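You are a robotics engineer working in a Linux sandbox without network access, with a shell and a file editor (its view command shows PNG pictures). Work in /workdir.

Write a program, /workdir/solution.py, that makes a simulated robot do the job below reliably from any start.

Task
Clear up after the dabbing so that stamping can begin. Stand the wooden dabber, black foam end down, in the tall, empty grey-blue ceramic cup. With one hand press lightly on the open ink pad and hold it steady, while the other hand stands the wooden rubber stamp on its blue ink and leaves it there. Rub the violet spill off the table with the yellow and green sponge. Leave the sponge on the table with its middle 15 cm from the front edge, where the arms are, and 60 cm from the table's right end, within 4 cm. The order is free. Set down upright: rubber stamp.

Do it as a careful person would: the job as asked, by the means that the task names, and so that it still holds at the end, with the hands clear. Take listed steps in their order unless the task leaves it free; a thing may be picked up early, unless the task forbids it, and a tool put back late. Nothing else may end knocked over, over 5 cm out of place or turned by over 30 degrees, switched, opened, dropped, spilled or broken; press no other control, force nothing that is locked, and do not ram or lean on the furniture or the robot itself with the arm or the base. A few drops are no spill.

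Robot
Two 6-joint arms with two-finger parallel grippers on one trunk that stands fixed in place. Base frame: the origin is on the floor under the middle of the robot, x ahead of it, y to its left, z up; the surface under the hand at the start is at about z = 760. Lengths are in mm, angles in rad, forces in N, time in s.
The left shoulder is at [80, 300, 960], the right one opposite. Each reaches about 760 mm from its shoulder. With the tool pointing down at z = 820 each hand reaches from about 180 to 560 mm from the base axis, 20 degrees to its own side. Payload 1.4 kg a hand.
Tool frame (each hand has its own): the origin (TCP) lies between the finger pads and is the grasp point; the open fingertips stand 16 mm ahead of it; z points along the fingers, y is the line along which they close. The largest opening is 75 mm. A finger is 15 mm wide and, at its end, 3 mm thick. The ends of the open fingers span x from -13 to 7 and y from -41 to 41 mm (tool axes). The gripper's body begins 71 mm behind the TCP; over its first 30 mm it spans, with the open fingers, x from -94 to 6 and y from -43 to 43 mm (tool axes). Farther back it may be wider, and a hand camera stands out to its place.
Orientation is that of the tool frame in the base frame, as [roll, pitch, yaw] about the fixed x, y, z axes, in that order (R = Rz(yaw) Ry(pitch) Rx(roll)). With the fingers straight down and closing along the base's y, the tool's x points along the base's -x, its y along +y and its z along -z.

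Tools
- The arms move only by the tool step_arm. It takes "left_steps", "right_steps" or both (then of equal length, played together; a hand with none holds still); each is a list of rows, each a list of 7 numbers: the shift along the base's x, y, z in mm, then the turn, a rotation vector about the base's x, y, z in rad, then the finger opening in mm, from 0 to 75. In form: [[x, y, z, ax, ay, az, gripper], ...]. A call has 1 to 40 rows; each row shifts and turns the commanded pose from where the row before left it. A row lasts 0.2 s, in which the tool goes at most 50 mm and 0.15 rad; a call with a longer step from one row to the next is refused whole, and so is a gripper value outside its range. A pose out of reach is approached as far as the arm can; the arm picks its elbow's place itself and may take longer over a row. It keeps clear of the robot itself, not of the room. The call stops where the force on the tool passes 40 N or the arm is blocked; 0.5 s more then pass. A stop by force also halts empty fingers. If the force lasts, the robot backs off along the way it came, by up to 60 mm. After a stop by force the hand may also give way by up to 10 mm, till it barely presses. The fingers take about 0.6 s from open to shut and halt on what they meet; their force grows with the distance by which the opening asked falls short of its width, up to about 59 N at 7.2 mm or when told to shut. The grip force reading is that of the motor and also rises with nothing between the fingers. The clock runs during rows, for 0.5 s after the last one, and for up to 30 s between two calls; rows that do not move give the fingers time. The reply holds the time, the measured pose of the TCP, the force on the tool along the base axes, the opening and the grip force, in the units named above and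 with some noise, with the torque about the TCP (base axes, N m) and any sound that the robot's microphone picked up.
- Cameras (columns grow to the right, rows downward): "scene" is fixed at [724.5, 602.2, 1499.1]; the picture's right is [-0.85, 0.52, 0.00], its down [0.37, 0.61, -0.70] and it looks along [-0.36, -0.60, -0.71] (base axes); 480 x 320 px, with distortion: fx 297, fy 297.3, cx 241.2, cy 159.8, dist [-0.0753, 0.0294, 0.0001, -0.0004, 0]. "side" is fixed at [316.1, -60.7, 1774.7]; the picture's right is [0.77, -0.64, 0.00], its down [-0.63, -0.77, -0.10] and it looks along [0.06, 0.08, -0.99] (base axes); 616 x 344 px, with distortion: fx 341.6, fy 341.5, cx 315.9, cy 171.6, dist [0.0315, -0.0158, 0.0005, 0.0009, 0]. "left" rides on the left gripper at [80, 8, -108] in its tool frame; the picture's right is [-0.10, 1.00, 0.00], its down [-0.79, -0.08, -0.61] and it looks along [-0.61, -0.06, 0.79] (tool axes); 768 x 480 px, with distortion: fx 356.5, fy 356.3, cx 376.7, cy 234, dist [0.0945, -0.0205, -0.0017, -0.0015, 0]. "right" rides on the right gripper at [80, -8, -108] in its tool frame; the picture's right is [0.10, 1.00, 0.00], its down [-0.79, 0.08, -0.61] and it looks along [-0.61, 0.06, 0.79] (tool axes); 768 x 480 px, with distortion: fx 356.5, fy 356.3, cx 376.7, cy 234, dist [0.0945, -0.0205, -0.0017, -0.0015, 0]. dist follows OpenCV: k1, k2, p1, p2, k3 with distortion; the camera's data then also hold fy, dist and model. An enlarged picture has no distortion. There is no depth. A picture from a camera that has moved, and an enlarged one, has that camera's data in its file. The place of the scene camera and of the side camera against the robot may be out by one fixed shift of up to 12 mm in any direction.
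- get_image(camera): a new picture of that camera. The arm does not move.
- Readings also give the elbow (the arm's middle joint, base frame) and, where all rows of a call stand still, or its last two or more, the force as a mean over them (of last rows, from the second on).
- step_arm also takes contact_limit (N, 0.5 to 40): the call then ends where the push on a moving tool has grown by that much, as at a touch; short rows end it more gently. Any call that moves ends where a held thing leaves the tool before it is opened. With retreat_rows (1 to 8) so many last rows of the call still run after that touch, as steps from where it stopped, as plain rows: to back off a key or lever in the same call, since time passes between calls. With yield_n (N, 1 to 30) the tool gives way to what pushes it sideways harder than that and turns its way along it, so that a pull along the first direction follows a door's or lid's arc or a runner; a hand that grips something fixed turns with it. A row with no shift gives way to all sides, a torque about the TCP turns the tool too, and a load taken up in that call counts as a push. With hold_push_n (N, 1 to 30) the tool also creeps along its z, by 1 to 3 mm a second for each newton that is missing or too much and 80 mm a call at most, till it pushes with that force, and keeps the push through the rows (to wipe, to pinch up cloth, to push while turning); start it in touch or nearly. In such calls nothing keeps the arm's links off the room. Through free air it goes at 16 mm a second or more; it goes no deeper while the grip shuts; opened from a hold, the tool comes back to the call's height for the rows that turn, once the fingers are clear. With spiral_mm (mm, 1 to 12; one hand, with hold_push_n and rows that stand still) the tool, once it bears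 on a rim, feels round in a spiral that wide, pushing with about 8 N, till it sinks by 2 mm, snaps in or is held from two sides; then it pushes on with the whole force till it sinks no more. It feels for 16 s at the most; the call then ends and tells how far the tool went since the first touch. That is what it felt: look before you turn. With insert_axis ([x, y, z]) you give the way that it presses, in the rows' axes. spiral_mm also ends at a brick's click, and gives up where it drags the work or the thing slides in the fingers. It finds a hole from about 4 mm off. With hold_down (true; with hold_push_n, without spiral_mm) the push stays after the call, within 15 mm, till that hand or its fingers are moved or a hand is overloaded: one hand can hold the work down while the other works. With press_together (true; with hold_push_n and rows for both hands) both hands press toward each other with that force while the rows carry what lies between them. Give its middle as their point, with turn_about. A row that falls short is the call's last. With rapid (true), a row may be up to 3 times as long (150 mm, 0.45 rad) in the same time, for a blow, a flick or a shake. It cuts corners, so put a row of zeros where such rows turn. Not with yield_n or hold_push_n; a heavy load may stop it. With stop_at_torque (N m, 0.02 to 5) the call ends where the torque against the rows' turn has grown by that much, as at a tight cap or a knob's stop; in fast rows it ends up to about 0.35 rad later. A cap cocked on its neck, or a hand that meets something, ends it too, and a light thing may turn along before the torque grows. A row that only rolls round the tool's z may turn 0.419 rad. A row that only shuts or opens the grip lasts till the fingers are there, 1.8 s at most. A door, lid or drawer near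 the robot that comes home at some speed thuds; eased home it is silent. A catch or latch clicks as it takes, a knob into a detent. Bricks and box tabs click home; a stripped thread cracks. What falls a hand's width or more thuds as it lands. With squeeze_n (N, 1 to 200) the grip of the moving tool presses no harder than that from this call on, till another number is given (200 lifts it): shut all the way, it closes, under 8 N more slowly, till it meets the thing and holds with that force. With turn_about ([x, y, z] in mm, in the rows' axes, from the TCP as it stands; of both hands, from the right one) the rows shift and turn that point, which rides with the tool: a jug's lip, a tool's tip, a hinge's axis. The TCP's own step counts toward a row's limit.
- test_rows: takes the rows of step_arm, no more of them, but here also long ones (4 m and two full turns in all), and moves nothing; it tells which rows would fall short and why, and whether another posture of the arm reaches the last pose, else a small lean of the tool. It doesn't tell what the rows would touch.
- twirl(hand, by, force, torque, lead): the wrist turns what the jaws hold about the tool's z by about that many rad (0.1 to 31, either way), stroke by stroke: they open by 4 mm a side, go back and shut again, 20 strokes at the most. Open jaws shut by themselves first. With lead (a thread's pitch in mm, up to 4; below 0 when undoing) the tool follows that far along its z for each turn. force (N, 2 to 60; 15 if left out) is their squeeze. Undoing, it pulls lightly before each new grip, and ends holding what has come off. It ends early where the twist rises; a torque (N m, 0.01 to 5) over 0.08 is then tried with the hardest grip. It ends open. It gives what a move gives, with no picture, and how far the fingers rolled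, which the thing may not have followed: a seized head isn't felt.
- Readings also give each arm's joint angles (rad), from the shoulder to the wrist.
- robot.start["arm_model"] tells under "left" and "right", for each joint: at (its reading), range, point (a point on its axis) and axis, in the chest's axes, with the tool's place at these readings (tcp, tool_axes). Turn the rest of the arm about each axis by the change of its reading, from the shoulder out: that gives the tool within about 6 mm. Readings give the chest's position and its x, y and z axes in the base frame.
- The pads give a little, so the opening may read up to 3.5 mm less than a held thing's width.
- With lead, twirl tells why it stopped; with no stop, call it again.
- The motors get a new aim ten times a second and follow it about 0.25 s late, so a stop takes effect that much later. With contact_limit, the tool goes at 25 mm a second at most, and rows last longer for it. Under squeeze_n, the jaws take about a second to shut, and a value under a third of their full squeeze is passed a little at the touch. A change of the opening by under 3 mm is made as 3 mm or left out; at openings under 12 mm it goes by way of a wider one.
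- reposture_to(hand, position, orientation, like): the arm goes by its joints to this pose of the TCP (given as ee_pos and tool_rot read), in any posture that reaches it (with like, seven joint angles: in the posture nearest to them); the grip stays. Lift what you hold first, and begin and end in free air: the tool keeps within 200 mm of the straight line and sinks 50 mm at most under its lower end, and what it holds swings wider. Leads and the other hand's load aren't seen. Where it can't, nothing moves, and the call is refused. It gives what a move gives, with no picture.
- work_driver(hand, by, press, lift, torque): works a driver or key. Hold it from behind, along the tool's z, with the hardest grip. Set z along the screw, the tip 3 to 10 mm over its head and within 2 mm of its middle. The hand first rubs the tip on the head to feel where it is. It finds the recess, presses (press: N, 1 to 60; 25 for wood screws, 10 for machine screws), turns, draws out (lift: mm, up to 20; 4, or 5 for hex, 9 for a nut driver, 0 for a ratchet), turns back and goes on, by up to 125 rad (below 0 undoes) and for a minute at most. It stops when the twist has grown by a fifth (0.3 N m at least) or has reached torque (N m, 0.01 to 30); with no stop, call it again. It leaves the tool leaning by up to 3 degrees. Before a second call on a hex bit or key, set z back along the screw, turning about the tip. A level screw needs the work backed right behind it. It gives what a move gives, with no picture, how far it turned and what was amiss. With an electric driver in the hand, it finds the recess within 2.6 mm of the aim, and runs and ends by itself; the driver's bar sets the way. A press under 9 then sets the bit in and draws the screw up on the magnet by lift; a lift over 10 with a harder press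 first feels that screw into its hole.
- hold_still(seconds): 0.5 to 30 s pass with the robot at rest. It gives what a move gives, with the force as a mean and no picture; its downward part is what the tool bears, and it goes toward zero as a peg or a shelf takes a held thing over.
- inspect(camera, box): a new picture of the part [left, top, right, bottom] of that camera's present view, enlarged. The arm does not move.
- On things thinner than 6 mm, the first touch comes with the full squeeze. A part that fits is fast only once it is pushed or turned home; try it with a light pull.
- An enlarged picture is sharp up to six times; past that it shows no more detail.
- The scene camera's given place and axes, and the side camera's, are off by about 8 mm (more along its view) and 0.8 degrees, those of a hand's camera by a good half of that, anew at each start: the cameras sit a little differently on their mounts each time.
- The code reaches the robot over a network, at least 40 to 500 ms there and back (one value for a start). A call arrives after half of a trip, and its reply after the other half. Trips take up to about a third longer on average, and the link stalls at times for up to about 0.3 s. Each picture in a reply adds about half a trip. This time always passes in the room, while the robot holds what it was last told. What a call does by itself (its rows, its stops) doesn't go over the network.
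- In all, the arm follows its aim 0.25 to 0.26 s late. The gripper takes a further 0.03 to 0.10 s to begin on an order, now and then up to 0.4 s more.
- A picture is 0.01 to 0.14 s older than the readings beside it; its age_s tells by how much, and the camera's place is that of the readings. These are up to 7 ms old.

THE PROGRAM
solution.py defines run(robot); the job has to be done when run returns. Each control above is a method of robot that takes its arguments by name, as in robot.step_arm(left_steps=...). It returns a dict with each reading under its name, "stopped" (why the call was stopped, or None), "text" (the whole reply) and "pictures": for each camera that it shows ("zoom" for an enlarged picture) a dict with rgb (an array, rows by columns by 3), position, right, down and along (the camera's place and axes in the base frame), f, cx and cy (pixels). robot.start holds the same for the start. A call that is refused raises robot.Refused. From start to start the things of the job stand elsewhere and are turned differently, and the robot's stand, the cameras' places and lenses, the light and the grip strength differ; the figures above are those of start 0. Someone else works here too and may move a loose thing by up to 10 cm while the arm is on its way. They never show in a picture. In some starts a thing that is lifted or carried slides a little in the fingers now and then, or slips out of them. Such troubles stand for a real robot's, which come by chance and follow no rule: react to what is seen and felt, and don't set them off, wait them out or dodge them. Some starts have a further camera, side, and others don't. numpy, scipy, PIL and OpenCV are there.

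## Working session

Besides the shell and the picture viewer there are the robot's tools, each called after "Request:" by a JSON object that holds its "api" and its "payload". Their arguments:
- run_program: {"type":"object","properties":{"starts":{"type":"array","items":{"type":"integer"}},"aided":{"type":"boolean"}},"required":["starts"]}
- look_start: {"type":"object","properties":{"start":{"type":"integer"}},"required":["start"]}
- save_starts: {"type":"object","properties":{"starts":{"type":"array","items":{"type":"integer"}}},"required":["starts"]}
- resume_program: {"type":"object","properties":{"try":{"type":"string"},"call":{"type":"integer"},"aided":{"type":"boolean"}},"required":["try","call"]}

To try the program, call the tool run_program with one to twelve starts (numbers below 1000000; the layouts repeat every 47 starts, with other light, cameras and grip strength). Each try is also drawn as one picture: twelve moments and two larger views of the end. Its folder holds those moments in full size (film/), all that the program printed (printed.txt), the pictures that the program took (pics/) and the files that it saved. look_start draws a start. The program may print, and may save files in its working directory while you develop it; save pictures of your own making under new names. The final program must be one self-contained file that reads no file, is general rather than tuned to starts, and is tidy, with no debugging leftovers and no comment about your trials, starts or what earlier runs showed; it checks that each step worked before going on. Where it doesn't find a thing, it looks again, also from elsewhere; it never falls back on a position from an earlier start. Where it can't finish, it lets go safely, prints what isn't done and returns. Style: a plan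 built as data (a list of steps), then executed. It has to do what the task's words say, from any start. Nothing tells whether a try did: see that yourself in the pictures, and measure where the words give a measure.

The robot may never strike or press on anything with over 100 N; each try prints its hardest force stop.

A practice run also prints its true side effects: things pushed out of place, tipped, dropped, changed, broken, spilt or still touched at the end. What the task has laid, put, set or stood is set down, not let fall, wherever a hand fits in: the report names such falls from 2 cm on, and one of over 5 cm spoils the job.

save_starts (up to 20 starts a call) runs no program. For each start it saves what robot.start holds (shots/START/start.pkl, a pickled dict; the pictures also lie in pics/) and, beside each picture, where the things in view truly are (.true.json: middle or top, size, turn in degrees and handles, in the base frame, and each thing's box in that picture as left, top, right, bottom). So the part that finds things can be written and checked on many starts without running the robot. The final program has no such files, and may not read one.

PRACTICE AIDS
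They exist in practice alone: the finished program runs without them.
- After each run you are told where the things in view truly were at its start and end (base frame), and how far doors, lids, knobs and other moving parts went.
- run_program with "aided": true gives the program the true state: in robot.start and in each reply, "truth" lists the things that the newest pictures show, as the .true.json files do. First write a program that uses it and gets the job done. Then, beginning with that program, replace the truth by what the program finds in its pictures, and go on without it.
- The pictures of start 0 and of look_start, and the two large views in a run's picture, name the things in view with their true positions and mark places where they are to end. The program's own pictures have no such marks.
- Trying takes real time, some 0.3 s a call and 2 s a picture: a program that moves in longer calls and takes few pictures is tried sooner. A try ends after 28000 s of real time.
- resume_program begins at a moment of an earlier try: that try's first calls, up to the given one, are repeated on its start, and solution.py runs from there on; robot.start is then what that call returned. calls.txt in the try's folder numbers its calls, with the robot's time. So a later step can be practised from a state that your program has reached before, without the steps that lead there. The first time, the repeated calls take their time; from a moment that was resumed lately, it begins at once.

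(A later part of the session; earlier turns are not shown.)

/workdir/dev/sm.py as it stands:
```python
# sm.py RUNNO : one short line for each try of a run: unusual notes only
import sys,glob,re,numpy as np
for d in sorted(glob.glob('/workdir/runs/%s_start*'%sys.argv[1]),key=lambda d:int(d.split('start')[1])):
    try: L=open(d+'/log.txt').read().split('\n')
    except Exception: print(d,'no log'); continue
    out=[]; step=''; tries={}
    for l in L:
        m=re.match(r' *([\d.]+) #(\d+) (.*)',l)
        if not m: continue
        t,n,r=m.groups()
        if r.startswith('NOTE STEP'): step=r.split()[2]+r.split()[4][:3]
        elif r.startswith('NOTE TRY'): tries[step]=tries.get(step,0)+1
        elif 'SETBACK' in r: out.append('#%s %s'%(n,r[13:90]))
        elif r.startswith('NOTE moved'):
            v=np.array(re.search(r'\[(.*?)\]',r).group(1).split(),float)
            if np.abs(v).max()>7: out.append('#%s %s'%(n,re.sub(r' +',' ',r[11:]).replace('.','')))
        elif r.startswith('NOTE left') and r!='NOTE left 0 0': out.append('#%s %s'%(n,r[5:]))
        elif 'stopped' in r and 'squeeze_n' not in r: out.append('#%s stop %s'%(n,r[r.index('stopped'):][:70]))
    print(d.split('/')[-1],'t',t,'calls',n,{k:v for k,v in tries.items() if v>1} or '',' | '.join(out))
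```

```bash
cd /workdir/dev && cat p6_handle.py
```

```text
from p5_eyes import *


# ---------------------------------------------------------------- taking and setting down

def grasps_at(heights, headings, tilts, liked, leans=(0,)):
    """Tool poses on a thing's upright axis, and how much each is disliked; a lean lowers one finger."""
    height, *angles = (x.ravel() for x in np.meshgrid(heights, headings, tilts, leans))
    heading, tilt, lean = rad(angles)
    turns = aimed(heading, tilt) @ spin(np.outer(lean, [1, 0, 0]))
    useful = (height == heights[0]) | (np.abs(np.sin(heading)) < 0.1)
    return (Pose(np.outer(height + 19 * np.abs(lean), UP) + turns @ [3.0, 0, 0], turns)[useful],
            (0.25 * np.abs(tilt - rad(liked)) + 2 * np.abs(lean) + 0.2 * (height != heights[0]))[useful])


GRASPS = {"dabber": grasps_at((90, 66, 44), range(0, 360, 10), range(-140, 141, 10), 35),
          "stamp": grasps_at((61,), range(0, 360, 10), range(-130, 131, 7), 30),
          "sponge": grasps_at((24,), (0, 180), range(-45, 46, 5), 15, range(-16, 17, 4))}
# Finger openings to take a thing, to hold it and to leave it, and the least and most at which it is held.
GRIPS = {"dabber": (46, 0, 30, 3, 13), "stamp": (66, 0, 60, 22, 35), "sponge": (75, 24, 75, 17, 40)}
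SQUEEZE = 35
FINGERTIP = np.array([[-5.0, 0, 15.5], [7.0, 0, 15.5]])


def backed_off(tools, share=1.0):
    """The poses from which the fingers go round a thing."""
    return tools.shifted(share * (22 * UP - 40 * tools.turn[..., 2]))


def seated(name, grasps):
    """The grasps once a thing has settled in the fingers: the sponge turns its flat sides to them."""
    if name != "sponge":
        return grasps
    across = grasps.turn[..., 1]
    return Pose(grasps.at, spin(np.cross(across, np.sign(across[..., 1:2]) * [0, 1, 0])) @ grasps.turn)


def tip_height(tools):
    """How far the fingertips are above the table."""
    return tools(FINGERTIP)[..., 2].min(-1) - TABLE_Z


def pairs(poses, grasps):
    return Pose.row([Pose(poses.at[:, None], poses.turn[:, None]) * grasps])


# Where a thing is to go. poses() gives the poses that will do; the support is looked at first; the thing comes
# down from rise above; other holds the balls of the other arm, if that is yet to move.
Target = namedtuple("Target", "poses support rise other", defaults=(None, 40, None))


class Handler:
    """Takes things and sets them down."""

    def __init__(self, belief, arms, eyes):
        self.belief, self.arms, self.eyes = belief, arms, eyes
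        self.blot = np.zeros((0, 3))
        self.last_hand = "right"

    def over_rim(self, tools):
        """How much higher the tool must stay for the opened fingers to clear the cup's rim."""
        balls = gripper_balls(GRIPS["dabber"][2])[:FINGER_BALLS]
        middles = self.belief.things["cup"].inverse()(tools(balls[:, :3]))
        near = np.abs(norm(middles[..., :2], axis=-1) - 32.5) < balls[:, 3] + 6
        return np.where(near, CUP_RIM + 2 + balls[:, 3] - middles[..., 2], 0).max(-1).clip(0)

    def ease(self, hand, name, poses, grasps, support=None, rise=40, other=None):
        """A table of how easily a thing at each pose is taken or left with each grasp."""
        tools = pairs(poses, grasps)
        ease = np.where(np.abs(tools.turn[:, 2, 1]) < 0.3, 1.0, 0.0)
        if support == "cup":
            ease *= ramp(self.over_rim(tools), 15, 0)
        opening = GRIPS[name][2 if support else 0]
        for stage in (tools, tools.shifted(rise * UP), backed_off(tools)):
            if ease.any():
                there = self.arms.ease(hand, stage[ease > 0], opening, (name, support), other)
                ease[ease > 0] = np.minimum(ease[ease > 0], there)
        return ease.reshape(len(poses), len(grasps))

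    def face(self, name):
        """How a thing is to rest: upright, but the sponge as it lies."""
        return RESTS[name][int(name == "sponge" and self.belief.things[name].turn[2, 2] < 0)][0]

    def grasps(self, name, pose):
        """The grasps for a thing that rests in that pose, raised till the fingertips are above the table."""
        tools = pose * self.face(name) * GRASPS[name][0]
        return pose.inverse() * tools.shifted(np.outer((1 - tip_height(tools)).clip(0, 20), UP))

    def takings(self, hand, name):
        """The grasps for a thing where it is, and how easy and how disliked each of them is."""
        pose = self.belief.things[name]
        grasps = self.grasps(name, pose)
        dislike = GRASPS[name][1] + np.abs((pose * grasps).turn[:, 2, 1])
        return grasps, self.ease(hand, name, Pose.row([pose]), grasps)[0], dislike

    def choose(self, hands, name, leave):
        """The best way to move a thing, with leave(hand, grasps) to rate the other end: (ease, hand, grasp)."""
        choices = []
        for hand in hands:
            grasps, take, dislike = self.takings(hand, name)
            other = np.zeros(len(take))
            if take.any():
                other[take > 0] = leave(hand, seated(name, grasps[take > 0])).max(0)
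            ease = np.minimum(take, other)
            score = np.where(ease > 0, ease + 0.15 * (take + other) - dislike, -9)
            choices.append((score.max(), ease[np.argmax(score)], hand, grasps[np.argmax(score)]))
        return max(choices, key=lambda choice: choice[0])[1:]

    def leaving(self, name, target):
        return lambda hand, grasps: self.ease(hand, name, target.poses(), grasps, target.support, target.rise, target.other)

    def lies(self, name):
        return abs(self.belief.things[name].turn[2, 2]) < 0.7

    def free_spots(self, name, lying=False):
        """Poses for a thing on the bare table near the front edge: upright, or lying as it does now."""
        places = patch(self.arms.front, np.arange(75, 260, 45), np.arange(-300, 301, 60)).reshape(-1, 3)
        room = np.min([distance_to(other, pose, places + 8 * UP) for other, pose in self.arms.standing([name]).items()], 0)
        if len(self.blot):
            room = np.minimum(room, norm(places[:, None] - self.blot, axis=2).min(1))
        places = places[room > min(70, room.max() - 1)]
        places = places[np.argsort(norm(places - (self.belief.middle(name) + WORK_AREA) / 2, axis=1))[:10]]
        rest = resting(name, self.belief.things[name].turn) if lying else self.face(name)
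        return Pose.row([all_round(place, 45) for place in places]) * rest

    def stopover(self, name, leave, first_hands, hands, lying=False):
        """The best place to put a thing so that it can be taken anew: (ease, target)."""
        spots = self.free_spots(name, lying)
        anew = self.grasps(name, spots[0])

        def reach(hand, grasps, ease):
            good = np.argsort(-ease)[:np.count_nonzero(ease > 0.5 * ease.max())]
            good = good[::1 + len(good) // 60]
            return np.minimum(self.ease(hand, name, spots, seated(name, grasps[good])), ease[good]).max(1, initial=0)

        even = anew[np.abs((spots[0] * anew).turn[:, 2, 1]) < 0.1]
        there = np.max([reach(hand, *self.takings(hand, name)[:2]) for hand in first_hands], 0)
        onward = np.max([reach(hand, even, leave(hand, even).max(0)) for hand in hands], 0)
        best = np.argmax(np.minimum(there, onward) + 0.1 * (there + onward))
        return min(there[best], onward[best]), Target(lambda: spots[[best]])

    def rearrange(self, name, leave, hands, ease=0.0):
        """Puts a thing down anew if that brings it within better reach; one that lies may have to be turned first."""
        better, spot = self.stopover(name, leave, SIDE, hands)
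        if better <= ease + 0.1 and self.lies(name):
            upright = self.free_spots(name)[::3]
            better, spot = self.stopover(name, self.leaving(name, Target(lambda: upright)), SIDE, SIDE, lying=True)
        if better > ease + 0.1:
            self.arms.park(self.bring(name, spot, list(SIDE), stopovers=0))
        return better > ease + 0.1

    def take(self, hand, name, grasp):
        """Takes a thing that the hand has just looked at and lifts it; tells whether it was still there."""
        arms, things = self.arms, self.belief.things
        _, shut, _, thinnest, thickest = GRIPS[name]
        before = self.belief.middle(name)
        arms.travel(hand, backed_off(things[name] * grasp), 6.0)
        if not self.eyes.look(hand, name)[1] or norm(self.belief.middle(name) - before) > 15:
            return False
        arms.arrive(hand, backed_off(things[name] * grasp, 0.65), 4.0, 10)
        self.eyes.look(hand)
        arms.line_up(hand, things[name] * grasp)
        arms.arrive(hand, things[name] * grasp, 2.5, 8)
        if tip_height(things[name] * grasp) < 2:
            arms.touch_down(hand, 1.0, 3)
        arms.grip(hand, shut, 5, squeeze_n=SQUEEZE)
        if not (arms.holds(hand) and thinnest < arms.width(hand) < thickest):
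            arms.grip(hand, GRIPS[name][0])
            arms.arrive(hand, backed_off(arms.tool(hand)), 12, 10)
            self.belief.put(name, things[name], 30)
            return False
        grip = seated(name, things[name].inverse() * arms.tool(hand)).inverse()
        arms.held[hand], self.last_hand = (name, grip.shifted([0, -grip(grasp.at)[1], 0])), hand
        arms.dropped.discard(name)
        arms.rise(hand, 40)
        return True

    def pick(self, name, leave, hands, stopovers=3):
        """Gets a thing into one of the hands with a grasp that leave() rates well; gives the hand."""
        for hand, (held, grip) in list(self.arms.held.items()):
            if held == name and hand in hands and leave(hand, Pose.row([grip.inverse()])).max() > 0:
                return hand
            self.put_aside(hand)
            self.arms.park(hand)
        self.eyes.find(name)
        looked = None
        for _ in range(9):
            ease, hand, grasp = self.choose(hands, name, leave)
            if looked in hands and hand != looked:
                ease, hand, grasp = max((ease - 0.2, hand, grasp), self.choose([looked], name, leave), key=lambda x: x[0])
            if ease < 0.2 and stopovers and self.rearrange(name, leave, hands, ease):
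                looked, stopovers = None, stopovers - 1
                continue
            if ease <= 0:
                raise Setback(f"the {name} is out of reach")
            if hand != looked:
                if OTHER[hand] in hands:
                    self.arms.park(OTHER[hand])
                self.arms.opening[hand] = GRIPS[name][0]
                self.eyes.locate(hand, name, self.belief.things[name] * grasp)
                looked = hand
            elif self.take(hand, name, grasp):
                return hand
            else:
                self.eyes.locate(hand, name, self.belief.things[name] * grasp)
        raise Setback(f"the {name} could not be taken")

    def landing(self, hand, target):
        """The best tool pose to leave the thing, as it is held, at a target: (ease, pose)."""
        name, grip = self.arms.held[hand]
        poses = target.poses()
        ease = self.leaving(name, target)(hand, Pose.row([grip.inverse()]))[:, 0]
        turn = norm(spin_between((poses * grip.inverse()).turn, self.arms.tool(hand).turn), axis=1)
        best = np.argmax(np.where(ease > 0, ease - 0.1 * turn, -9))
        return ease[best], poses[best] * grip.inverse()

    def hover(self, hand, target):
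        """Carries the held thing to just above its target, and makes sure that the support is still there."""
        arms = self.arms
        for _ in range(3):
            if target.support:
                self.eyes.locate(hand, target.support, self.landing(hand, target)[1].shifted(target.rise * UP))
            else:
                self.eyes.look(hand)
            ease, tool = self.landing(hand, target)
            if ease <= 0:
                raise Setback(f"the {arms.held[hand][0]} cannot be brought to its place as it is held")
            arms.travel(hand, tool.shifted(target.rise * UP), 6.0)
            if not target.support:
                self.eyes.look(hand)
            if not target.support or self.eyes.unmoved(hand, target.support):
                return
        raise Setback(f"the {target.support} is not where it was seen")

    def set_down(self, hand, target, guard=lambda: None):
        """Stands the held thing at its target, unless guard() objects, opens the fingers and backs off."""
        arms = self.arms
        self.hover(hand, target)
        name, grip = arms.held[hand]
        tools, now = target.poses() * grip.inverse(), arms.tool(hand)
        tool = tools[np.argmin(norm(tools.at - now.at, axis=1) + 100 * norm(spin_between(tools.turn, now.turn), axis=1))]
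        arms.arrive(hand, tool.shifted(target.rise * UP), 3.0)
        arms.arrive(hand, tool.shifted(14 * UP), 3.0, 10)
        guard()
        arms.touch_down(hand, 2.2, 13)
        if arms.tool(hand).at[2] > tool.at[2] + 20:
            raise Setback(f"the {name} does not get down to its place")
        if target.support == "cup":
            self.belief.put("cup", self.belief.things["cup"], 5)
        self.release(hand, tool)

    def release(self, hand, tool):
        """Opens the fingers, with the tool taken to be at that pose, and lifts them off."""
        name, grip = self.arms.held.pop(hand)
        self.belief.put(name, tool * grip, 6)
        self.arms.grip(hand, GRIPS[name][2], 4)
        self.arms.rise(hand, 40)

    def bring(self, name, target, hands, stopovers=3):
        """Brings a thing to its target; gives the hand that did it."""
        hand = self.pick(name, self.leaving(name, target), hands, stopovers)
        self.set_down(hand, target)
        return hand

    def put_aside(self, hand):
        """Stands the held thing on a free spot of the table."""
        spots = self.free_spots(self.arms.held[hand][0])
        self.set_down(hand, Target(lambda: spots))
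```

```bash
cd /workdir/dev && mkdir -p bak/b21 && cp p*.py bak/b21/ && echo "dict()" > cfg.txt && cat p4_rig.py
```

```text
from p3b_table import *


# ---------------------------------------------------------------- moving the arms

class Setback(Exception):
    """A move or a check did not go as planned."""


class Robot:
    """The robot's controls, with a refused call turned into a setback."""

    def __init__(self, robot):
        self.robot, self.start = robot, robot.start

    def __getattr__(self, name):
        def call(**arguments):
            try:
                return getattr(self.robot, name)(**arguments)
            except self.robot.Refused as refusal:
                raise Setback(f"{name} was refused: {refusal}") from refusal
        return call


class Arms:
    """The two arms: where they truly are, what they can reach without touching anything, and their moves."""

    def __init__(self, robot, belief):
        self.robot, self.belief, self.readings = robot, belief, robot.start
        self.opening = dict.fromkeys(SIDE, 75.0)
        self.held, self.dropped, self.pressing = {}, set(), set()
        self.front = None
        self.chance = np.random.default_rng(0)

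    def width(self, hand):
        return float(self.readings[hand + "_grip_width"])

    def reading(self, hand):
        return Pose(self.readings[hand + "_ee_pos"],
                    Rotation.from_euler("xyz", self.readings[hand + "_tool_rot"]).as_matrix())

    def tool(self, hand):
        return self.belief.as_true(hand, self.reading(hand))

    def joints(self, hand, tools):
        return joints_for(hand, tools) - self.belief.error[hand][6:]

    def balls(self, hand, tools=None, opening=None):
        """Balls that fill an arm as it stands, or in all of some poses."""
        tools = Pose.row([self.tool(hand)]) if tools is None else tools
        middles, radii = arm_balls(hand, self.joints(hand, tools), tools,
                                   self.width(hand) if opening is None else opening)
        return middles.reshape(-1, 3), np.tile(radii, len(tools))

    def standing(self, but=()):
        carried = [name for name, _ in self.held.values()]
        return {name: pose for name, pose in self.belief.things.items() if name not in (*but, *carried)}

    def clearance(self, hand, joints, tools, opening, touching=(), other=None, gone=()):
        """How near an arm and its load come to anything but the things that fingers and load are to touch.

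        To plan ahead, give the balls of the other arm and the things that will be gone by then.
        """
        middles, radii = arm_balls(hand, joints, tools, opening)
        gaps = [(middles[:, TIP_BALLS:, 2] - radii[TIP_BALLS:]).min(1) - TABLE_Z + 12,
                ball_gap(middles, radii, other or self.balls(OTHER[hand])) - 10]
        fixtures = [("stand", Pose(np.zeros(3)))] + [("clutter", self.front)] * (self.front is not None)
        gaps += [(distance_to(name, pose, middles[:, :-5]) - radii[:-5]).min(1) for name, pose in fixtures]
        body = slice(FINGER_BALLS, len(radii))
        if hand in self.held:
            name, grip = self.held[hand]
            load = tools(grip(shape_points(name)))
            gaps.append(0.5 * self.front.inverse()(load.mean(1))[:, 0])
            middles, radii = np.concatenate([middles, load], 1), np.append(radii, np.zeros(load.shape[1]))
        for name, pose in self.standing(gone).items():
            part = body if name in touching else slice(None)
            gap = (distance_to(name, pose, middles[:, part]) - radii[part]).min(1) + 8 * (name in touching)
            gaps.append(gap * 30 / (30 + max(self.belief.doubt(name) - 5, 0)))
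        return np.min(gaps, 0)

    def ease(self, hand, tools, opening, touching=(), other=None, gone=()):
        """For each tool pose: 1 if it is well in reach and clear of everything, down to 0 if it won't do."""
        joints = self.joints(hand, tools)
        ease = ramp(joint_slack(joints), 0.0, 0.3)
        for part in np.array_split(np.flatnonzero(ease), 1 + np.count_nonzero(ease) // 400):
            if len(part):
                gap = self.clearance(hand, joints[part], tools[part], opening, touching, other, gone)
                ease[part] = np.minimum(ease[part], ramp(gap, 3, 35))
        return ease

    def holds(self, hand):
        return self.width(hand) > 2.5 and self.readings[hand + "_grip_force"] > 2.0

    def send(self, hand, rows, **options):
        """Plays rows of shifts and turns; tells whether they ran through."""
        rows = [[*map(float, row), float(self.opening[hand])] for row in rows]
        for first in range(0, len(rows), 40):
            self.readings = self.robot.step_arm(**{hand + "_steps": rows[first:first + 40]}, **options)
            stopped = self.readings["stopped"]
            if stopped and self.held:
                self.readings = self.robot.hold_still(seconds=0.8)
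            self.check_grips()
            if stopped and "held thing left" not in stopped:
                raise Setback(f"the {hand} arm was stopped: {stopped}")
            if stopped:
                return False
        return True

    def check_grips(self):
        """Objects if a load is gone; a grip that has gone slack gets a moment to take hold again."""
        for hand in list(self.held):
            for _ in range(3):
                if not self.holds(hand):
                    self.readings = self.robot.hold_still(seconds=0.8)
            if not self.holds(hand):
                name, grip = self.held.pop(hand)
                self.dropped.add(name)
                self.belief.lose(name, self.tool(hand) * grip)
                raise Setback(f"the {name} slipped out of the fingers")

    def rows(self, hand, path, pace):
        """Rows that follow a row of poses at so many millimetres each."""
        path = self.belief.as_read(hand, path)
        effort = np.maximum(norm(np.diff(path.at, axis=0), axis=1),
                            300 * norm(spin_between(path.turn[:-1], path.turn[1:]), axis=1))
        marks = np.append(0, np.cumsum(effort / pace + 1e-6))
        times = np.linspace(0, marks[-1], int(np.ceil(marks[-1])) + 1)
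        places = np.column_stack([np.interp(times, marks, axis) for axis in path.at.T])
        turns = Slerp(marks, Rotation.from_matrix(path.turn))(times).as_matrix()
        return np.hstack([np.diff(places, axis=0), spin_between(turns[:-1], turns[1:])])

    def follow(self, hand, path, pace, **options):
        """Goes along a row of poses, and takes it up again after a false alarm of a lost load."""
        for _ in range(6):
            tool = self.tool(hand)
            if self.send(hand, self.rows(hand, Pose.row([tool, path]), pace), **options):
                return
            path = path[min(np.argmin(norm(path.at - self.tool(hand).at, axis=1)) + 1, len(path) - 1):]

    def arrive(self, hand, goal, within=2.0, pace=15):
        """Goes straight to a pose, and makes up for what the soft joints leave undone."""
        for _ in range(5):
            tool = self.tool(hand)
            if norm(goal.at - tool.at) < within and norm(spin_between(tool.turn, goal.turn)) < 0.015 * within:
                return
            self.follow(hand, Pose.row([goal]), pace)
        if norm(goal.at - self.tool(hand).at) > within + 8:
            raise Setback(f"the {hand} hand does not get to its place")

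    def line_up(self, hand, goal):
        """Centres the fingers on a pose, along the line on which they close."""
        for _ in range(6):
            tool = self.tool(hand)
            off = goal.inverse()(tool.at)[1]
            if abs(off) < 1.2:
                return
            self.follow(hand, Pose.row([tool.shifted(-off * goal.turn[:, 1])]), 10)

    def touch_down(self, hand, force, rows, way=-UP, **options):
        """Lets the tool sink till it bears on something."""
        self.send(hand, np.zeros((rows, 6)), hold_push_n=force, insert_axis=(way / norm(way)).tolist(), **options)

    def bear_on(self, hand, tool, force, rows, **options):
        """Lands the tool at a pose, and presses straight down there."""
        way = sinking(hand, tool)
        self.arrive(hand, tool.shifted(-12 * way), 2.5, 8)
        self.pressing.add(hand)
        self.touch_down(hand, force, rows, way, **options)

    def lift_off(self, hand):
        """Takes the push back the way it was made, and lifts the tool."""
        self.pressing.discard(hand)
        tool = self.tool(hand)
        self.arrive(hand, tool.shifted(-30 * sinking(hand, tool)), 25, 6)
        self.arrive(hand, tool.shifted(40 * UP), 14, 10)

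    def drag(self, hand, places, force):
        """Drags the tool, pressed down, from place to place; in the end takes the strain off the soft joints."""
        strain = np.zeros(3)

        def push(shift):
            count = int(norm(shift) / 9) + 1
            return self.send(hand, np.tile(np.append(shift / count, np.zeros(3)), (count, 1)))

        for place in places:
            for share in (1.0, 0.85, 0.85):
                before = self.reading(hand).at
                shift = share * (place - self.tool(hand).at) * FLAT
                if norm(shift) < 9 or norm(strain + shift * 0.2) > 70:
                    break
                through = push(shift)
                strain = (strain + shift - (self.reading(hand).at - before)) * FLAT * through
                if not through or self.tool(hand).at[2] > place[2] + 9:
                    self.touch_down(hand, force, 5, sinking(hand, self.tool(hand)))
        push(-strain)

    def rise(self, hand, by):
        self.arrive(hand, self.tool(hand).shifted(by * UP), 0.35 * by, by / 4)

    def detours(self, hand, ends):
        """Pairs of joint angles to pass near either end of a way: the arm raised or drawn back, then random ones."""
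        raises = np.array([[0, -up - back, 1.3 * back, up - 0.3 * back, 0, 0]
                           for up, back in [(0, 0), (0.1, 0), (0.22, 0), (0.4, 0), (0.15, 0.4), (0.4, 0.5)]])
        vias = []
        for end in ends:
            drawn = Pose.row([end.shifted(0.4 * far * UP - far * end.turn[:, 2]) for far in (60, 140)])
            vias.append(np.vstack([self.joints(hand, Pose.row([end])) + raises, self.joints(hand, drawn)]))
        plain = np.array([(first, last) for first in vias[0] for last in vias[1]])
        yield plain
        for _ in range(3):
            yield plain + self.chance.normal([0, -0.2, 0, 0, 0, 0], [0.25, 0.2, 0.35, 0.35, 0.25, 0.2], plain.shape)

    def route(self, hand, goal):
        """A way through the air that keeps high and clear of everything."""
        ends = Pose.row([self.tool(hand), goal])
        start, end = self.joints(hand, ends)
        blend = np.column_stack([np.interp(np.linspace(0, 1, 37), [0, 0.2, 0.8, 1], unit) for unit in np.eye(4)])
        best = (np.inf, None, -np.inf)
        for pairs in self.detours(hand, ends):
            for vias in pairs.clip(JOINT_LOW, JOINT_HIGH):
                joints = blend @ [start, *vias, end]
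                tools = links_for(hand, joints + self.belief.error[hand][6:])[0]
                steps = np.diff(tools.at, axis=0, prepend=tools.at[:1])
                run, flat = np.cumsum(norm(steps, axis=1)), np.cumsum(norm(steps * FLAT, axis=1))
                high = tools(gripper_balls(0)[:, :3])[..., 2].min(1) - TABLE_Z
                want_high = np.minimum(high[0] + 0.8 * flat, high[-1] + 0.8 * (flat[-1] - flat)).clip(None, 125)
                cost = run[-1] + 8 * (want_high - high).max()
                if cost < best[0]:
                    gap = self.clearance(hand, joints, tools, max(self.width(hand), self.opening[hand]))
                    want_gap = np.minimum(gap[0] + 0.3 * run, gap[-1] + 0.3 * (run[-1] - run)).clip(None, 40)
                    cost += 40 * (want_gap - gap).max()
                    if cost < best[0]:
                        best = (cost, tools, gap.min() - min(gap[0], gap[-1], 15))
            if best[2] > -2:
                break
        if best[2] < -9:
            raise Setback(f"no clear way for the {hand} arm")
        return best[1][1:]

    def travel(self, hand, goal, within=12.0):
        self.follow(hand, self.route(hand, goal), 24 if hand in self.held else 34)
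        self.arrive(hand, goal, within)

    @staticmethod
    def rest(hand):
        return Pose([260, 330 * SIDE[hand], 970], aimed(0, 0))

    def park(self, hand):
        if norm(self.tool(hand).at - self.rest(hand).at) > 30:
            self.travel(hand, self.rest(hand), 25)

    def give_way(self, hand, other):
        """Swings a hand to its own side till it is well clear of where the other arm will be."""
        swung = nudged(hand, self.tool(hand), np.outer(rad(np.arange(0, 61, 6)) * SIDE[hand], np.eye(6)[0]))
        tools = Pose.row([swung, swung.shifted(70 * UP)])
        ease = np.mean([self.ease(hand, tools, self.width(hand), other=(other[0], other[1] + more)) for more in (-60, 10, 50)], 0)
        best = np.argmax(ease - norm(tools.at - tools.at[0], axis=1) / 1500)
        if best:
            self.travel(hand, tools[best])

    def grip(self, hand, opening, rows=3, **options):
        """Moves the fingers evenly to an opening."""
        steps = [[0.0] * 6 + [float(width)] for width in np.linspace(self.width(hand), opening, rows + 1)[1:].clip(0, 75)]
        self.readings = self.robot.step_arm(**{hand + "_steps": steps}, **options)
        self.opening[hand] = opening
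```

Request:
{"api": "run_program", "payload": {"starts": [123,124,127,128,130,131,132,133], "aided": true}}

```text
start 123: the program ran to its end; ended at 390 s after 252 calls; force stops 0; side effects: none; picture: runs/027_start123/film.png
truly, at the start (base frame, mm): varnish dabber middle [435.0, 85.0, 810.0], turned 173.0 degrees; brush pot middle [620.0, -2.0, 807.0], turned 8.0 degrees; rubber stamp middle [447.0, 164.0, 799.0], turned -52.0 degrees; ink pad middle [602.0, 140.0, 768.0], turned -167.0 degrees; ink pad top [594.0, 175.0, 774.0], turned -167.0 degrees; sponge middle [520.0, -267.0, 776.0]; craft table top [738.0, -100.0, 760.0], turned -90.0 degrees; yellow wide brush middle [710.0, 359.0, 765.0], turned 3.0 degrees; old silver disc middle [690.0, 480.0, 761.0], turned -78.0 degrees; turntable plate middle [750.0, 230.0, 801.0], turned to -0.0 degrees (shut 0.0, open 360.0); paint palette middle [744.0, -297.0, 765.0], turned -89.0 degrees; painting turntable middle [750.0, 230.0, 776.0], turned -90.0 degrees; paint rag middle [687.0, -516.0, 761.0], its own corners [[606.0, -449.0, 761.0], [625.0, -596.0, 763.0], [767.0, -581.0, 767.0], [754.0, -436.0, 762.0]], 100% lying open; sanding block middle [700.0, 610.0, 775.0], turned -5.0 degrees
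truly, at the end (base frame, mm): varnish dabber middle [627.0, 2.0, 816.0], turned 177.0 degrees; brush pot middle [619.0, -2.0, 807.0], turned 7.0 degrees; rubber stamp middle [586.0, 182.0, 813.0], turned -166.0 degrees; ink pad middle [603.0, 141.0, 768.0], turned -167.0 degrees; ink pad top [594.0, 176.0, 774.0], turned -167.0 degrees; sponge middle [491.0, -308.0, 776.0]; craft table top [738.0, -100.0, 760.0], turned -90.0 degrees
truly, parts that move: turntable plate turns from 0 (shut) to 360 (open) degrees: -0 at the start, -0 to -0 on the way, -0 at the end; brown flat brush bristles turns from 0 (shut) to 65 (open) degrees: 0.2 at the start, 0.2 to 0.2 on the way, 0.2 at the end; yellow wide brush bristles turns from 0 (shut) to 65 (open) degrees: 0.3 at the start, 0.3 to 0.3 on the way, 0.3 at the end; red liner brush bristles turns from 0 (shut) to 65 (open) degrees: 0.8 at the start, 0.8 to 0.8 on the way, 0.8 at the end

start 124: the program ran to its end; ended at 302 s after 188 calls; force stops 0; side effects: none; picture: runs/027_start124/film.png
truly, at the start (base frame, mm): varnish dabber middle [353.0, -3.0, 810.0], turned -45.0 degrees; brush pot middle [585.0, -49.0, 807.0], turned -62.0 degrees; rubber stamp middle [409.0, 316.0, 799.0], turned -160.0 degrees; ink pad middle [433.0, 131.0, 768.0], turned 64.0 degrees; ink pad top [466.0, 115.0, 774.0], turned 64.0 degrees; sponge middle [467.0, -218.0, 776.0]; craft table top [688.0, -100.0, 760.0], turned -90.0 degrees; yellow wide brush middle [660.0, 359.0, 765.0], turned 3.0 degrees; paint palette middle [694.0, -297.0, 765.0], turned -89.0 degrees; turntable plate middle [700.0, 230.0, 801.0], turned to -0.0 degrees (shut 0.0, open 360.0); old silver disc middle [640.0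, 480.0, 761.0], turned -78.0 degrees; painting turntable middle [700.0, 230.0, 776.0], turned -90.0 degrees; paint rag middle [637.0, -516.0, 761.0], its own corners [[556.0, -449.0, 761.0], [575.0, -596.0, 763.0], [717.0, -581.0, 767.0], [704.0, -436.0, 762.0]], 100% lying open; yellow wide brush bristles middle [753.0, 364.0, 766.0], turned to 0.3 degrees (shut 0.0, open 65.0); half-painted disc middle [746.0, -119.0, 761.0], turned 12.0 degrees; sanding block middle [650.0, 610.0, 775.0], turned -5.0 degrees
truly, at the end (base frame, mm): varnish dabber middle [587.0, -48.0, 816.0], turned -24.0 degrees; brush pot middle [585.0, -49.0, 807.0], turned -62.0 degrees; rubber stamp middle [468.0, 122.0, 813.0], turned 65.0 degrees; ink pad middle [434.0, 131.0, 768.0], turned 65.0 degrees; ink pad top [467.0, 116.0, 774.0], turned 65.0 degrees; sponge middle [442.0, -313.0, 776.0]; craft table top [688.0, -100.0, 760.0], turned -90.0 degrees; yellow wide brush middle [660.0, 359.0, 765.0], turned 3.0 degrees
truly, parts that move: turntable plate turns from 0 (shut) to 360 (open) degrees: -0 at the start, -0 to -0 on the way, -0 at the end; yellow wide brush bristles turns from 0 (shut) to 65 (open) degrees: 0.3 at the start, 0.3 to 0.3 on the way, 0.3 at the end; brown flat brush bristles turns from 0 (shut) to 65 (open) degrees: 0.2 at the start, 0.2 to 0.2 on the way, 0.2 at the end

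start 127: the program ran to its end; ended at 278 s after 181 calls; force stops 0; side effects: none; picture: runs/027_start127/film.png
truly, at the start (base frame, mm): varnish dabber middle [374.0, 134.0, 810.0], turned 71.0 degrees; brush pot middle [596.0, -149.0, 807.0], turned 76.0 degrees; rubber stamp middle [397.0, 232.0, 799.0], turned 71.0 degrees; ink pad middle [607.0, 12.0, 768.0], turned -60.0 degrees; ink pad top [576.0, -6.0, 774.0], turned -60.0 degrees; sponge middle [541.0, -314.0, 776.0]; craft table top [738.0, -100.0, 760.0], turned -90.0 degrees; yellow wide brush middle [710.0, 359.0, 765.0], turned 3.0 degrees; old silver disc middle [690.0, 480.0, 761.0], turned -78.0 degrees; paint palette middle [744.0, -297.0, 765.0], turned -89.0 degrees; turntable plate middle [750.0, 230.0, 801.0], turned to -0.0 degrees (shut 0.0, open 360.0); painting turntable middle [750.0, 230.0, 776.0], turned -90.0 degrees; paint rag middle [687.0, -516.0, 761.0], its own corners [[606.0, -449.0, 761.0], [625.0, -596.0, 763.0], [767.0, -581.0, 767.0], [754.0, -436.0, 762.0]], 100% lying open; yellow wide brush bristles middle [803.0, 364.0, 766.0], turned to 0.3 degrees (shut 0.0, open 65.0); sanding block middle [700.0, 610.0, 775.0], turned -5.0 degrees
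truly, at the end (base frame, mm): varnish dabber middle [600.0, -149.0, 816.0], turned 69.0 degrees; brush pot middle [596.0, -149.0, 807.0], turned 76.0 degrees; rubber stamp middle [582.0, -7.0, 813.0], turned -61.0 degrees; ink pad middle [607.0, 12.0, 768.0], turned -60.0 degrees; ink pad top [576.0, -6.0, 774.0], turned -60.0 degrees; sponge middle [492.0, -308.0, 776.0]; craft table top [738.0, -100.0, 760.0], turned -90.0 degrees
truly, parts that move: turntable plate turns from 0 (shut) to 360 (open) degrees: -0 at the start, -0 to -0 on the way, -0 at the end; yellow wide brush bristles turns from 0 (shut) to 65 (open) degrees: 0.3 at the start, 0.3 to 0.3 on the way, 0.3 at the end; brown flat brush bristles turns from 0 (shut) to 65 (open) degrees: 0.2 at the start, 0.2 to 0.2 on the way, 0.2 at the end; blue round brush bristles turns from 0 (shut) to 65 (open) degrees: 0.3 at the start, 0.3 to 0.3 on the way, 0.3 at the end

start 128: the program ran to its end; ended at 272 s after 189 calls; force stops 0; side effects: none; picture: runs/027_start128/film.png
truly, at the start (base frame, mm): varnish dabber middle [388.0, 228.0, 810.0], turned -78.0 degrees; brush pot middle [666.0, -57.0, 807.0], turned -34.0 degrees; rubber stamp middle [561.0, 270.0, 799.0], turned -161.0 degrees; ink pad middle [585.0, 98.0, 768.0], turned 13.0 degrees; ink pad top [593.0, 63.0, 774.0], turned 13.0 degrees; sponge middle [382.0, -232.0, 776.0]; craft table top [738.0, -50.0, 760.0], turned -90.0 degrees; paint rag middle [687.0, -466.0, 761.0], its own corners [[606.0, -399.0, 761.0], [625.0, -546.0, 763.0], [767.0, -531.0, 767.0], [754.0, -386.0, 762.0]], 100% lying open; yellow wide brush middle [710.0, 409.0, 765.0], turned 3.0 degrees; turntable plate middle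 [750.0, 280.0, 801.0], turned to -0.0 degrees (shut 0.0, open 360.0); paint palette middle [744.0, -247.0, 765.0], turned -89.0 degrees; painting turntable middle [750.0, 280.0, 776.0], turned -90.0 degrees; old silver disc middle [690.0, 530.0, 761.0], turned -78.0 degrees; yellow wide brush bristles middle [803.0, 414.0, 766.0], turned to 0.3 degrees (shut 0.0, open 65.0)
truly, at the end (base frame, mm): varnish dabber middle [676.0, -49.0, 816.0], turned -120.0 degrees; brush pot middle [666.0, -56.0, 807.0], turned -31.0 degrees; rubber stamp middle [600.0, 57.0, 813.0], turned -165.0 degrees; ink pad middle [585.0, 98.0, 768.0], turned 13.0 degrees; ink pad top [593.0, 63.0, 774.0], turned 13.0 degrees; sponge middle [492.0, -248.0, 776.0]; craft table top [738.0, -50.0, 760.0], turned -90.0 degrees
truly, parts that move: turntable plate turns from 0 (shut) to 360 (open) degrees: -0 at the start, -0 to -0 on the way, -0 at the end; yellow wide brush bristles turns from 0 (shut) to 65 (open) degrees: 0.3 at the start, 0.3 to 0.3 on the way, 0.3 at the end; brown flat brush bristles turns from 0 (shut) to 65 (open) degrees: 0.2 at the start, 0.2 to 0.2 on the way, 0.2 at the end

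start 130: the program ran to its end; ended at 415 s after 266 calls; force stops 0; side effects: none; picture: runs/027_start130/film.png
truly, at the start (base frame, mm): varnish dabber middle [451.0, 69.0, 810.0], turned -158.0 degrees; brush pot middle [649.0, -87.0, 807.0], turned -164.0 degrees; rubber stamp middle [399.0, 241.0, 799.0], turned 56.0 degrees; ink pad middle [586.0, 197.0, 768.0], turned -176.0 degrees; ink pad top [583.0, 233.0, 774.0], turned -176.0 degrees; sponge middle [413.0, -229.0, 776.0]; craft table top [738.0, -50.0, 760.0], turned -90.0 degrees; yellow wide brush middle [710.0, 409.0, 765.0], turned 3.0 degrees; paint rag middle [687.0, -466.0, 761.0], its own corners [[606.0, -399.0, 761.0], [625.0, -546.0, 763.0], [767.0, -531.0, 767.0], [754.0, -386.0, 762.0]], 100% lying open; turntable plate middle [750.0, 280.0, 801.0], turned to -0.0 degrees (shut 0.0, open 360.0); paint palette middle [744.0, -247.0, 765.0], turned -89.0 degrees; painting turntable middle [750.0, 280.0, 776.0], turned -90.0 degrees; old silver disc middle [690.0, 530.0, 761.0], turned -78.0 degrees; yellow wide brush bristles middle [803.0, 414.0, 766.0], turned to 0.3 degrees (shut 0.0, open 65.0); rinse jar middle [820.0, -415.0, 805.0], turned -90.0 degrees
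truly, at the end (base frame, mm): varnish dabber middle [647.0, -84.0, 816.0], turned 145.0 degrees; brush pot middle [646.0, -86.0, 807.0], turned -164.0 degrees; rubber stamp middle [592.0, 233.0, 813.0], turned 5.0 degrees; ink pad middle [588.0, 199.0, 768.0], turned -176.0 degrees; ink pad top [585.0, 235.0, 774.0], turned -176.0 degrees; sponge middle [495.0, -252.0, 776.0]; craft table top [738.0, -50.0, 760.0], turned -90.0 degrees
truly, parts that move: turntable plate turns from 0 (shut) to 360 (open) degrees: -0 at the start, -0 to -0 on the way, -0 at the end; yellow wide brush bristles turns from 0 (shut) to 65 (open) degrees: 0.3 at the start, 0.3 to 0.3 on the way, 0.3 at the end; brown flat brush bristles turns from 0 (shut) to 65 (open) degrees: 0.2 at the start, 0.2 to 0.2 on the way, 0.2 at the end; blue round brush bristles turns from 0 (shut) to 65 (open) degrees: 0.3 at the start, 0.3 to 0.3 on the way, 0.3 at the end

start 131: the program ran to its end; ended at 307 s after 199 calls; force stops 0; side effects: none; picture: runs/027_start131/film.png
truly, at the start (base frame, mm): varnish dabber middle [353.0, 29.0, 810.0], turned -133.0 degrees; brush pot middle [651.0, -46.0, 807.0], turned -47.0 degrees; rubber stamp middle [613.0, 247.0, 799.0], turned 21.0 degrees; ink pad middle [483.0, 116.0, 768.0], turned -117.0 degrees; ink pad top [451.0, 133.0, 774.0], turned -117.0 degrees; sponge middle [422.0, -188.0, 776.0]; craft table top [738.0, -50.0, 760.0], turned -90.0 degrees; yellow wide brush middle [710.0, 409.0, 765.0], turned 3.0 degrees; paint rag middle [687.0, -466.0, 761.0], its own corners [[606.0, -399.0, 761.0], [625.0, -546.0, 763.0], [767.0, -531.0, 767.0], [754.0, -386.0, 762.0]], 100% lying open; turntable plate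 middle [750.0, 280.0, 801.0], turned to -0.0 degrees (shut 0.0, open 360.0); paint palette middle [744.0, -247.0, 765.0], turned -89.0 degrees; painting turntable middle [750.0, 280.0, 776.0], turned -90.0 degrees; old silver disc middle [690.0, 530.0, 761.0], turned -78.0 degrees; rinse jar middle [820.0, -415.0, 805.0], turned -90.0 degrees
truly, at the end (base frame, mm): varnish dabber middle [662.0, -39.0, 816.0], turned -126.0 degrees; brush pot middle [653.0, -44.0, 807.0], turned -45.0 degrees; rubber stamp middle [453.0, 135.0, 813.0], turned -117.0 degrees; ink pad middle [484.0, 116.0, 768.0], turned -117.0 degrees; ink pad top [452.0, 132.0, 774.0], turned -117.0 degrees; sponge middle [493.0, -252.0, 776.0]; craft table top [738.0, -50.0, 760.0], turned -90.0 degrees
truly, parts that move: turntable plate turns from 0 (shut) to 360 (open) degrees: -0 at the start, -0 to -0 on the way, -0 at the end; brown flat brush bristles turns from 0 (shut) to 65 (open) degrees: 0.2 at the start, 0.2 to 0.2 on the way, 0.2 at the end; red liner brush bristles turns from 0 (shut) to 65 (open) degrees: 0.8 at the start, 0.8 to 0.8 on the way, 0.8 at the end; blue round brush bristles turns from 0 (shut) to 65 (open) degrees: 0.3 at the start, 0.3 to 0.3 on the way, 0.3 at the end
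stand the dabber in the cup: the right hand does not get to its place
stand the dabber in the cup: the right hand does not get to its place

start 132: the program ran to its end; ended at 788 s after 475 calls; force stops 0; side effects: none; picture: runs/027_start132/film.png
truly, at the start (base frame, mm): varnish dabber middle [449.0, 155.0, 810.0], turned 111.0 degrees; brush pot middle [693.0, -24.0, 807.0], turned 112.0 degrees; rubber stamp middle [605.0, 285.0, 799.0], turned -16.0 degrees; ink pad middle [584.0, 139.0, 768.0], turned 84.0 degrees; ink pad top [620.0, 135.0, 774.0], turned 84.0 degrees; sponge middle [524.0, -328.0, 776.0]; craft table top [788.0, -100.0, 760.0], turned -90.0 degrees; yellow wide brush middle [760.0, 359.0, 765.0], turned 3.0 degrees; old silver disc middle [740.0, 480.0, 761.0], turned -78.0 degrees; paint palette middle [794.0, -297.0, 765.0], turned -89.0 degrees; paint rag middle [737.0, -516.0, 761.0], its own corners [[656.0, -449.0, 761.0], [675.0, -596.0, 763.0], [817.0, -581.0, 767.0], [804.0, -436.0, 762.0]], 100% lying open; turntable plate middle [800.0, 230.0, 801.0], turned to -0.0 degrees (shut 0.0, open 360.0); painting turntable middle [800.0, 230.0, 776.0], turned -90.0 degrees
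truly, at the end (base frame, mm): varnish dabber middle [703.0, -18.0, 816.0], turned 137.0 degrees; brush pot middle [694.0, -24.0, 807.0], turned 111.0 degrees; rubber stamp middle [615.0, 137.0, 813.0], turned -94.0 degrees; ink pad middle [584.0, 139.0, 768.0], turned 84.0 degrees; ink pad top [620.0, 135.0, 774.0], turned 84.0 degrees; sponge middle [553.0, -298.0, 776.0]; craft table top [788.0, -100.0, 760.0], turned -90.0 degrees
truly, parts that move: turntable plate turns from 0 (shut) to 360 (open) degrees: -0 at the start, -0 to -0 on the way, -0 at the end; brown flat brush bristles turns from 0 (shut) to 65 (open) degrees: 0.2 at the start, 0.2 to 0.2 on the way, 0.2 at the end; blue round brush bristles turns from 0 (shut) to 65 (open) degrees: 0.3 at the start, 0.3 to 0.3 on the way, 0.3 at the end; yellow wide brush bristles turns from 0 (shut) to 65 (open) degrees: 0.3 at the start, 0.3 to 0.3 on the way, 0.3 at the end
not done: rub the spill off

start 133: the program ran to its end; ended at 372 s after 251 calls; force stops 0; side effects: none; picture: runs/027_start133/film.png
truly, at the start (base frame, mm): varnish dabber middle [366.0, 106.0, 810.0], turned -31.0 degrees; brush pot middle [715.0, -3.0, 807.0], turned 98.0 degrees; rubber stamp middle [431.0, 244.0, 799.0], turned 153.0 degrees; ink pad middle [508.0, 123.0, 768.0], turned 1.0 degrees; ink pad top [508.0, 87.0, 774.0], turned 1.0 degrees; sponge middle [401.0, -297.0, 776.0]; craft table top [738.0, -100.0, 760.0], turned -90.0 degrees; yellow wide brush middle [710.0, 359.0, 765.0], turned 3.0 degrees; old silver disc middle [690.0, 480.0, 761.0], turned -78.0 degrees; paint palette middle [744.0, -297.0, 765.0], turned -89.0 degrees; turntable plate middle [750.0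, 230.0, 801.0], turned to -0.0 degrees (shut 0.0, open 360.0); painting turntable middle [750.0, 230.0, 776.0], turned -90.0 degrees; paint rag middle [687.0, -516.0, 761.0], its own corners [[606.0, -449.0, 761.0], [625.0, -596.0, 763.0], [767.0, -581.0, 767.0], [754.0, -436.0, 762.0]], 100% lying open; yellow wide brush bristles middle [803.0, 364.0, 766.0], turned to 0.3 degrees (shut 0.0, open 65.0); sanding block middle [700.0, 610.0, 775.0], turned -5.0 degrees
truly, at the end (base frame, mm): varnish dabber middle [722.0, -5.0, 816.0], turned -16.0 degrees; brush pot middle [715.0, -5.0, 807.0], turned 98.0 degrees; rubber stamp middle [507.0, 90.0, 813.0], turned -178.0 degrees; ink pad middle [508.0, 123.0, 768.0], turned 1.0 degrees; ink pad top [509.0, 87.0, 774.0], turned 1.0 degrees; sponge middle [487.0, -301.0, 776.0]; craft table top [738.0, -100.0, 760.0], turned -90.0 degrees
truly, parts that move: turntable plate turns from 0 (shut) to 360 (open) degrees: -0 at the start, -0 to -0 on the way, -0 at the end; yellow wide brush bristles turns from 0 (shut) to 65 (open) degrees: 0.3 at the start, 0.3 to 0.3 on the way, 0.3 at the end; brown flat brush bristles turns from 0 (shut) to 65 (open) degrees: 0.2 at the start, 0.2 to 0.2 on the way, 0.2 at the end; red liner brush bristles turns from 0 (shut) to 65 (open) degrees: 0.8 at the start, 0.8 to 0.8 on the way, 0.8 at the end
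```

```bash
cd /workdir/dev && python3 sm.py 27; grep -n "NOTE" ../runs/027_start132/log.txt | grep -v "NOTE rub\|NOTE end\|NOTE press" | cut -c1-170 | head -90
```

```text
1:   0.0 #0 NOTE STEP find the things
2:   0.0 #0 NOTE TRY
20:   6.6 #15 NOTE STEP stand the dabber in the cup
21:   6.6 #15 NOTE TRY
56:  42.7 #36 NOTE moved varnish dabber [3. 0. 0.] to [704. -19. 816.] tilt 0
63:  47.0 #40 NOTE wood in cup 138.89167276855594
64:  47.0 #40 NOTE STEP measure the table's right front corner
65:  47.0 #40 NOTE TRY
67:  50.7 #43 NOTE front 1723.2267417907715 [382.   -0.1 760. ] 0.6000000000000042
76:  56.7 #47 NOTE corner (array([ 391.5, -903.6,  760. ]), array([ 535.2, -302.1,  760. ]))
77:  56.7 #47 NOTE STEP rub the spill off
78:  56.7 #47 NOTE TRY
80:  61.0 #50 NOTE stains scene [1636, 2944, 55944]
81:  61.0 #52 NOTE stains side [5400, 2232, 51404]
87:  64.1 #54 NOTE stains right [3868, 3576, 45368]
159: 162.2 #121 NOTE moved sponge [ 0.  0. -2.] to [ 547. -298.  776.] tilt None
164: 167.3 #126 NOTE stains scene [48, 200, 55748]
165: 167.3 #128 NOTE stains side [48, 164, 51456]
168: 171.8 #130 NOTE stains left [26640, 1096, 42512]
176: 178.7 #133 NOTE stains right [48, 228, 45920]
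178: 181.6 #134 NOTE left 4560 36
179: 181.6 #134 NOTE TRY
193: 192.6 #144 NOTE moved sponge [3. 2. 1.] to [ 550. -296.  777.] tilt None
243: 293.8 #192 NOTE moved sponge [ 1. -1. -2.] to [ 550. -299.  776.] tilt None
248: 299.0 #197 NOTE stains scene [0, 0, 55728]
249: 299.0 #199 NOTE stains side [0, 0, 51428]
252: 303.3 #201 NOTE stains left [400, 1212, 43420]
260: 309.9 #204 NOTE stains right [0, 0, 46224]
262: 312.6 #205 NOTE left 76 0
263: 312.6 #205 NOTE TRY
275: 322.8 #213 NOTE moved sponge [3. 1. 1.] to [ 553. -298.  777.] tilt None
332: 422.8 #267 NOTE moved sponge [ 2.  0. -2.] to [ 556. -301.  776.] tilt None
337: 428.0 #272 NOTE stains scene [0, 0, 55732]
338: 428.0 #274 NOTE stains side [0, 0, 51432]
341: 432.4 #276 NOTE stains left [27984, 948, 43116]
349: 439.0 #279 NOTE stains right [0, 0, 46112]
351: 441.8 #280 NOTE left 4744 0
352: 441.8 #280 NOTE TRY
382: 472.1 #302 NOTE moved sponge [4. 1. 2.] to [ 561. -299.  778.] tilt None
444: 589.0 #361 NOTE stains scene [0, 0, 56084]
445: 589.0 #363 NOTE stains side [0, 0, 51404]
448: 593.3 #365 NOTE stains left [29548, 1124, 42968]
456: 600.1 #368 NOTE stains right [0, 0, 45664]
458: 602.9 #369 NOTE left 5141 0
459: 602.9 #369 NOTE TRY
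471: 612.4 #377 NOTE moved sponge [ 2. -1.  1.] to [ 555. -298.  777.] tilt None
511: 690.6 #414 NOTE moved sponge [ 1.  0. -2.] to [ 553. -298.  776.] tilt None
516: 695.8 #419 NOTE stains scene [0, 0, 56104]
517: 695.8 #421 NOTE stains side [0, 4, 51384]
520: 700.1 #423 NOTE stains left [340, 1292, 42904]
528: 706.8 #426 NOTE stains right [0, 0, 46072]
530: 709.6 #427 NOTE left 54 0
531: 709.6 #427 NOTE STEP stand the stamp on the held pad
532: 709.6 #427 NOTE TRY
566: 741.8 #450 NOTE hold 8.2274109825062 30.545597713052302 2.9095997150898256 [1.3, 2.7, 4.7]
581: 753.0 #458 NOTE hold 8.979324795645454 30.966607508391235 2.229459113836924 [1.8, 1.4, 5.9]
604: 778.7 #471 NOTE stamp [0.9 2.3 0. ] 0.8490815082667936
605: 778.7 #471 NOTE STEP leave the sponge at its place
609: 781.8 #473 NOTE sponge [ 4.9  1.8 16. ] [ 535.2 -302.1  760. ]
```

```bash
cd /workdir/dev && cat st.py && python3 st.py 027_start132; cat p3b_table.py
```

```text
import sys,glob,cv2,numpy as np
rows=[]
for r in sys.argv[1:]:
    im=cv2.imread('/workdir/runs/%s/stains.png'%r); cv2.putText(im,r[4:],(2,14),0,.5,(0,0,255),1); rows.append(im[:im.shape[0]//2] if 0 else im)
w=max(r.shape[1] for r in rows)
im=np.vstack([np.pad(r,((0,4),(0,w-r.shape[1]),(0,0))) for r in rows])
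if w>1500: im=cv2.resize(im,None,fx=1500/w,fy=1500/w,interpolation=cv2.INTER_AREA)
cv2.imwrite('v.png',im)
from p3_find import *


# ---------------------------------------------------------------- the table and the spill

def patch(frame, xs, ys):
    """A grid of points on the table, along the axes of a pose."""
    x, y = np.meshgrid(xs, ys, indexing="ij")
    return frame(np.stack([x, y, np.zeros(x.shape)], -1))


def overhead(view, image, points):
    """What a view's image holds at points on the table, and which of them it shows."""
    pixels = view.project(points)
    ahead = (points - view.eye.at) @ view.eye.turn[:, 2] > 0.45 * norm(points - view.eye.at, axis=-1)
    return view.sample(image, pixels), ahead & (view.sample(view.open, pixels) > 0.99)


def find_edge(views, frame, across, along, turns):
    """Finds where the light table top gives way to the darker floor.

    Tries lines near the frame's y axis, with the table toward its x. Gives the length of edge seen
    and a frame on the best line.
    """
    best = (0.0, frame)
    step = across[1] - across[0]
    for turn in turns:
        tried = frame.swung(UP * turn, frame.at)
        points, length = patch(tried, across, along), 0.0
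        for view in views:
            light, seen = overhead(view, view.light, points)
            inner, outer = np.minimum(light[4:-2], light[6:]), np.maximum(light[2:-4], light[:-6])
            clear = ramp(inner, 0.72, 0.88) * ramp(light[4:-2] - light[2:-4], 0.02, 0.09) * ramp(inner - outer, 0.0, 0.07)
            clear *= 0.4 + 0.6 * ramp(outer, 0.4, 0.6)
            length = length + (clear * (seen[6:] & seen[:-6])).sum(1) * (along[1] - along[0])
        length = np.convolve(length, [0.3, 0.4, 0.3], "same")
        if length.max() > best[0]:
            best = (length.max(), tried * Pose([across[3] + step * np.argmax(length), 0, 0]))
    return best


def find_stains(view, area):
    """Which points of a 2 mm grid on the table are violet, which are darker than their surroundings, and which are seen."""
    violet, seen = overhead(view, view.colour("violet"), area)
    light = np.where(seen, overhead(view, view.light, area)[0], 0).astype(np.float32)
    around = cv2.morphologyEx(cv2.blur(light, (3, 3)), cv2.MORPH_CLOSE, np.ones((21, 21), np.uint8))
    sharp = cv2.morphologyEx(light, cv2.MORPH_GRADIENT, np.ones((5, 5), np.uint8)) > 0.08 * around
    seen = cv2.erode(seen.astype(np.uint8), np.ones((5, 5), np.uint8)) > 0
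    return (violet > 0.45) & seen, (light < 0.9 * around) & sharp & seen, seen


def find_spill(view, area):
    """The points of a grid on the table that lie in its largest violet blot."""
    violet, seen = overhead(view, view.colour("violet"), area)
    marked = ((violet > 0.45) & seen).astype(np.uint8)
    count, labels = cv2.connectedComponents(cv2.dilate(marked, np.ones((5, 5), np.uint8)))
    blots = [area[(labels == k) & (marked > 0)] for k in range(1, count)]
    return max(blots, key=len, default=np.zeros((0, 3)))
```

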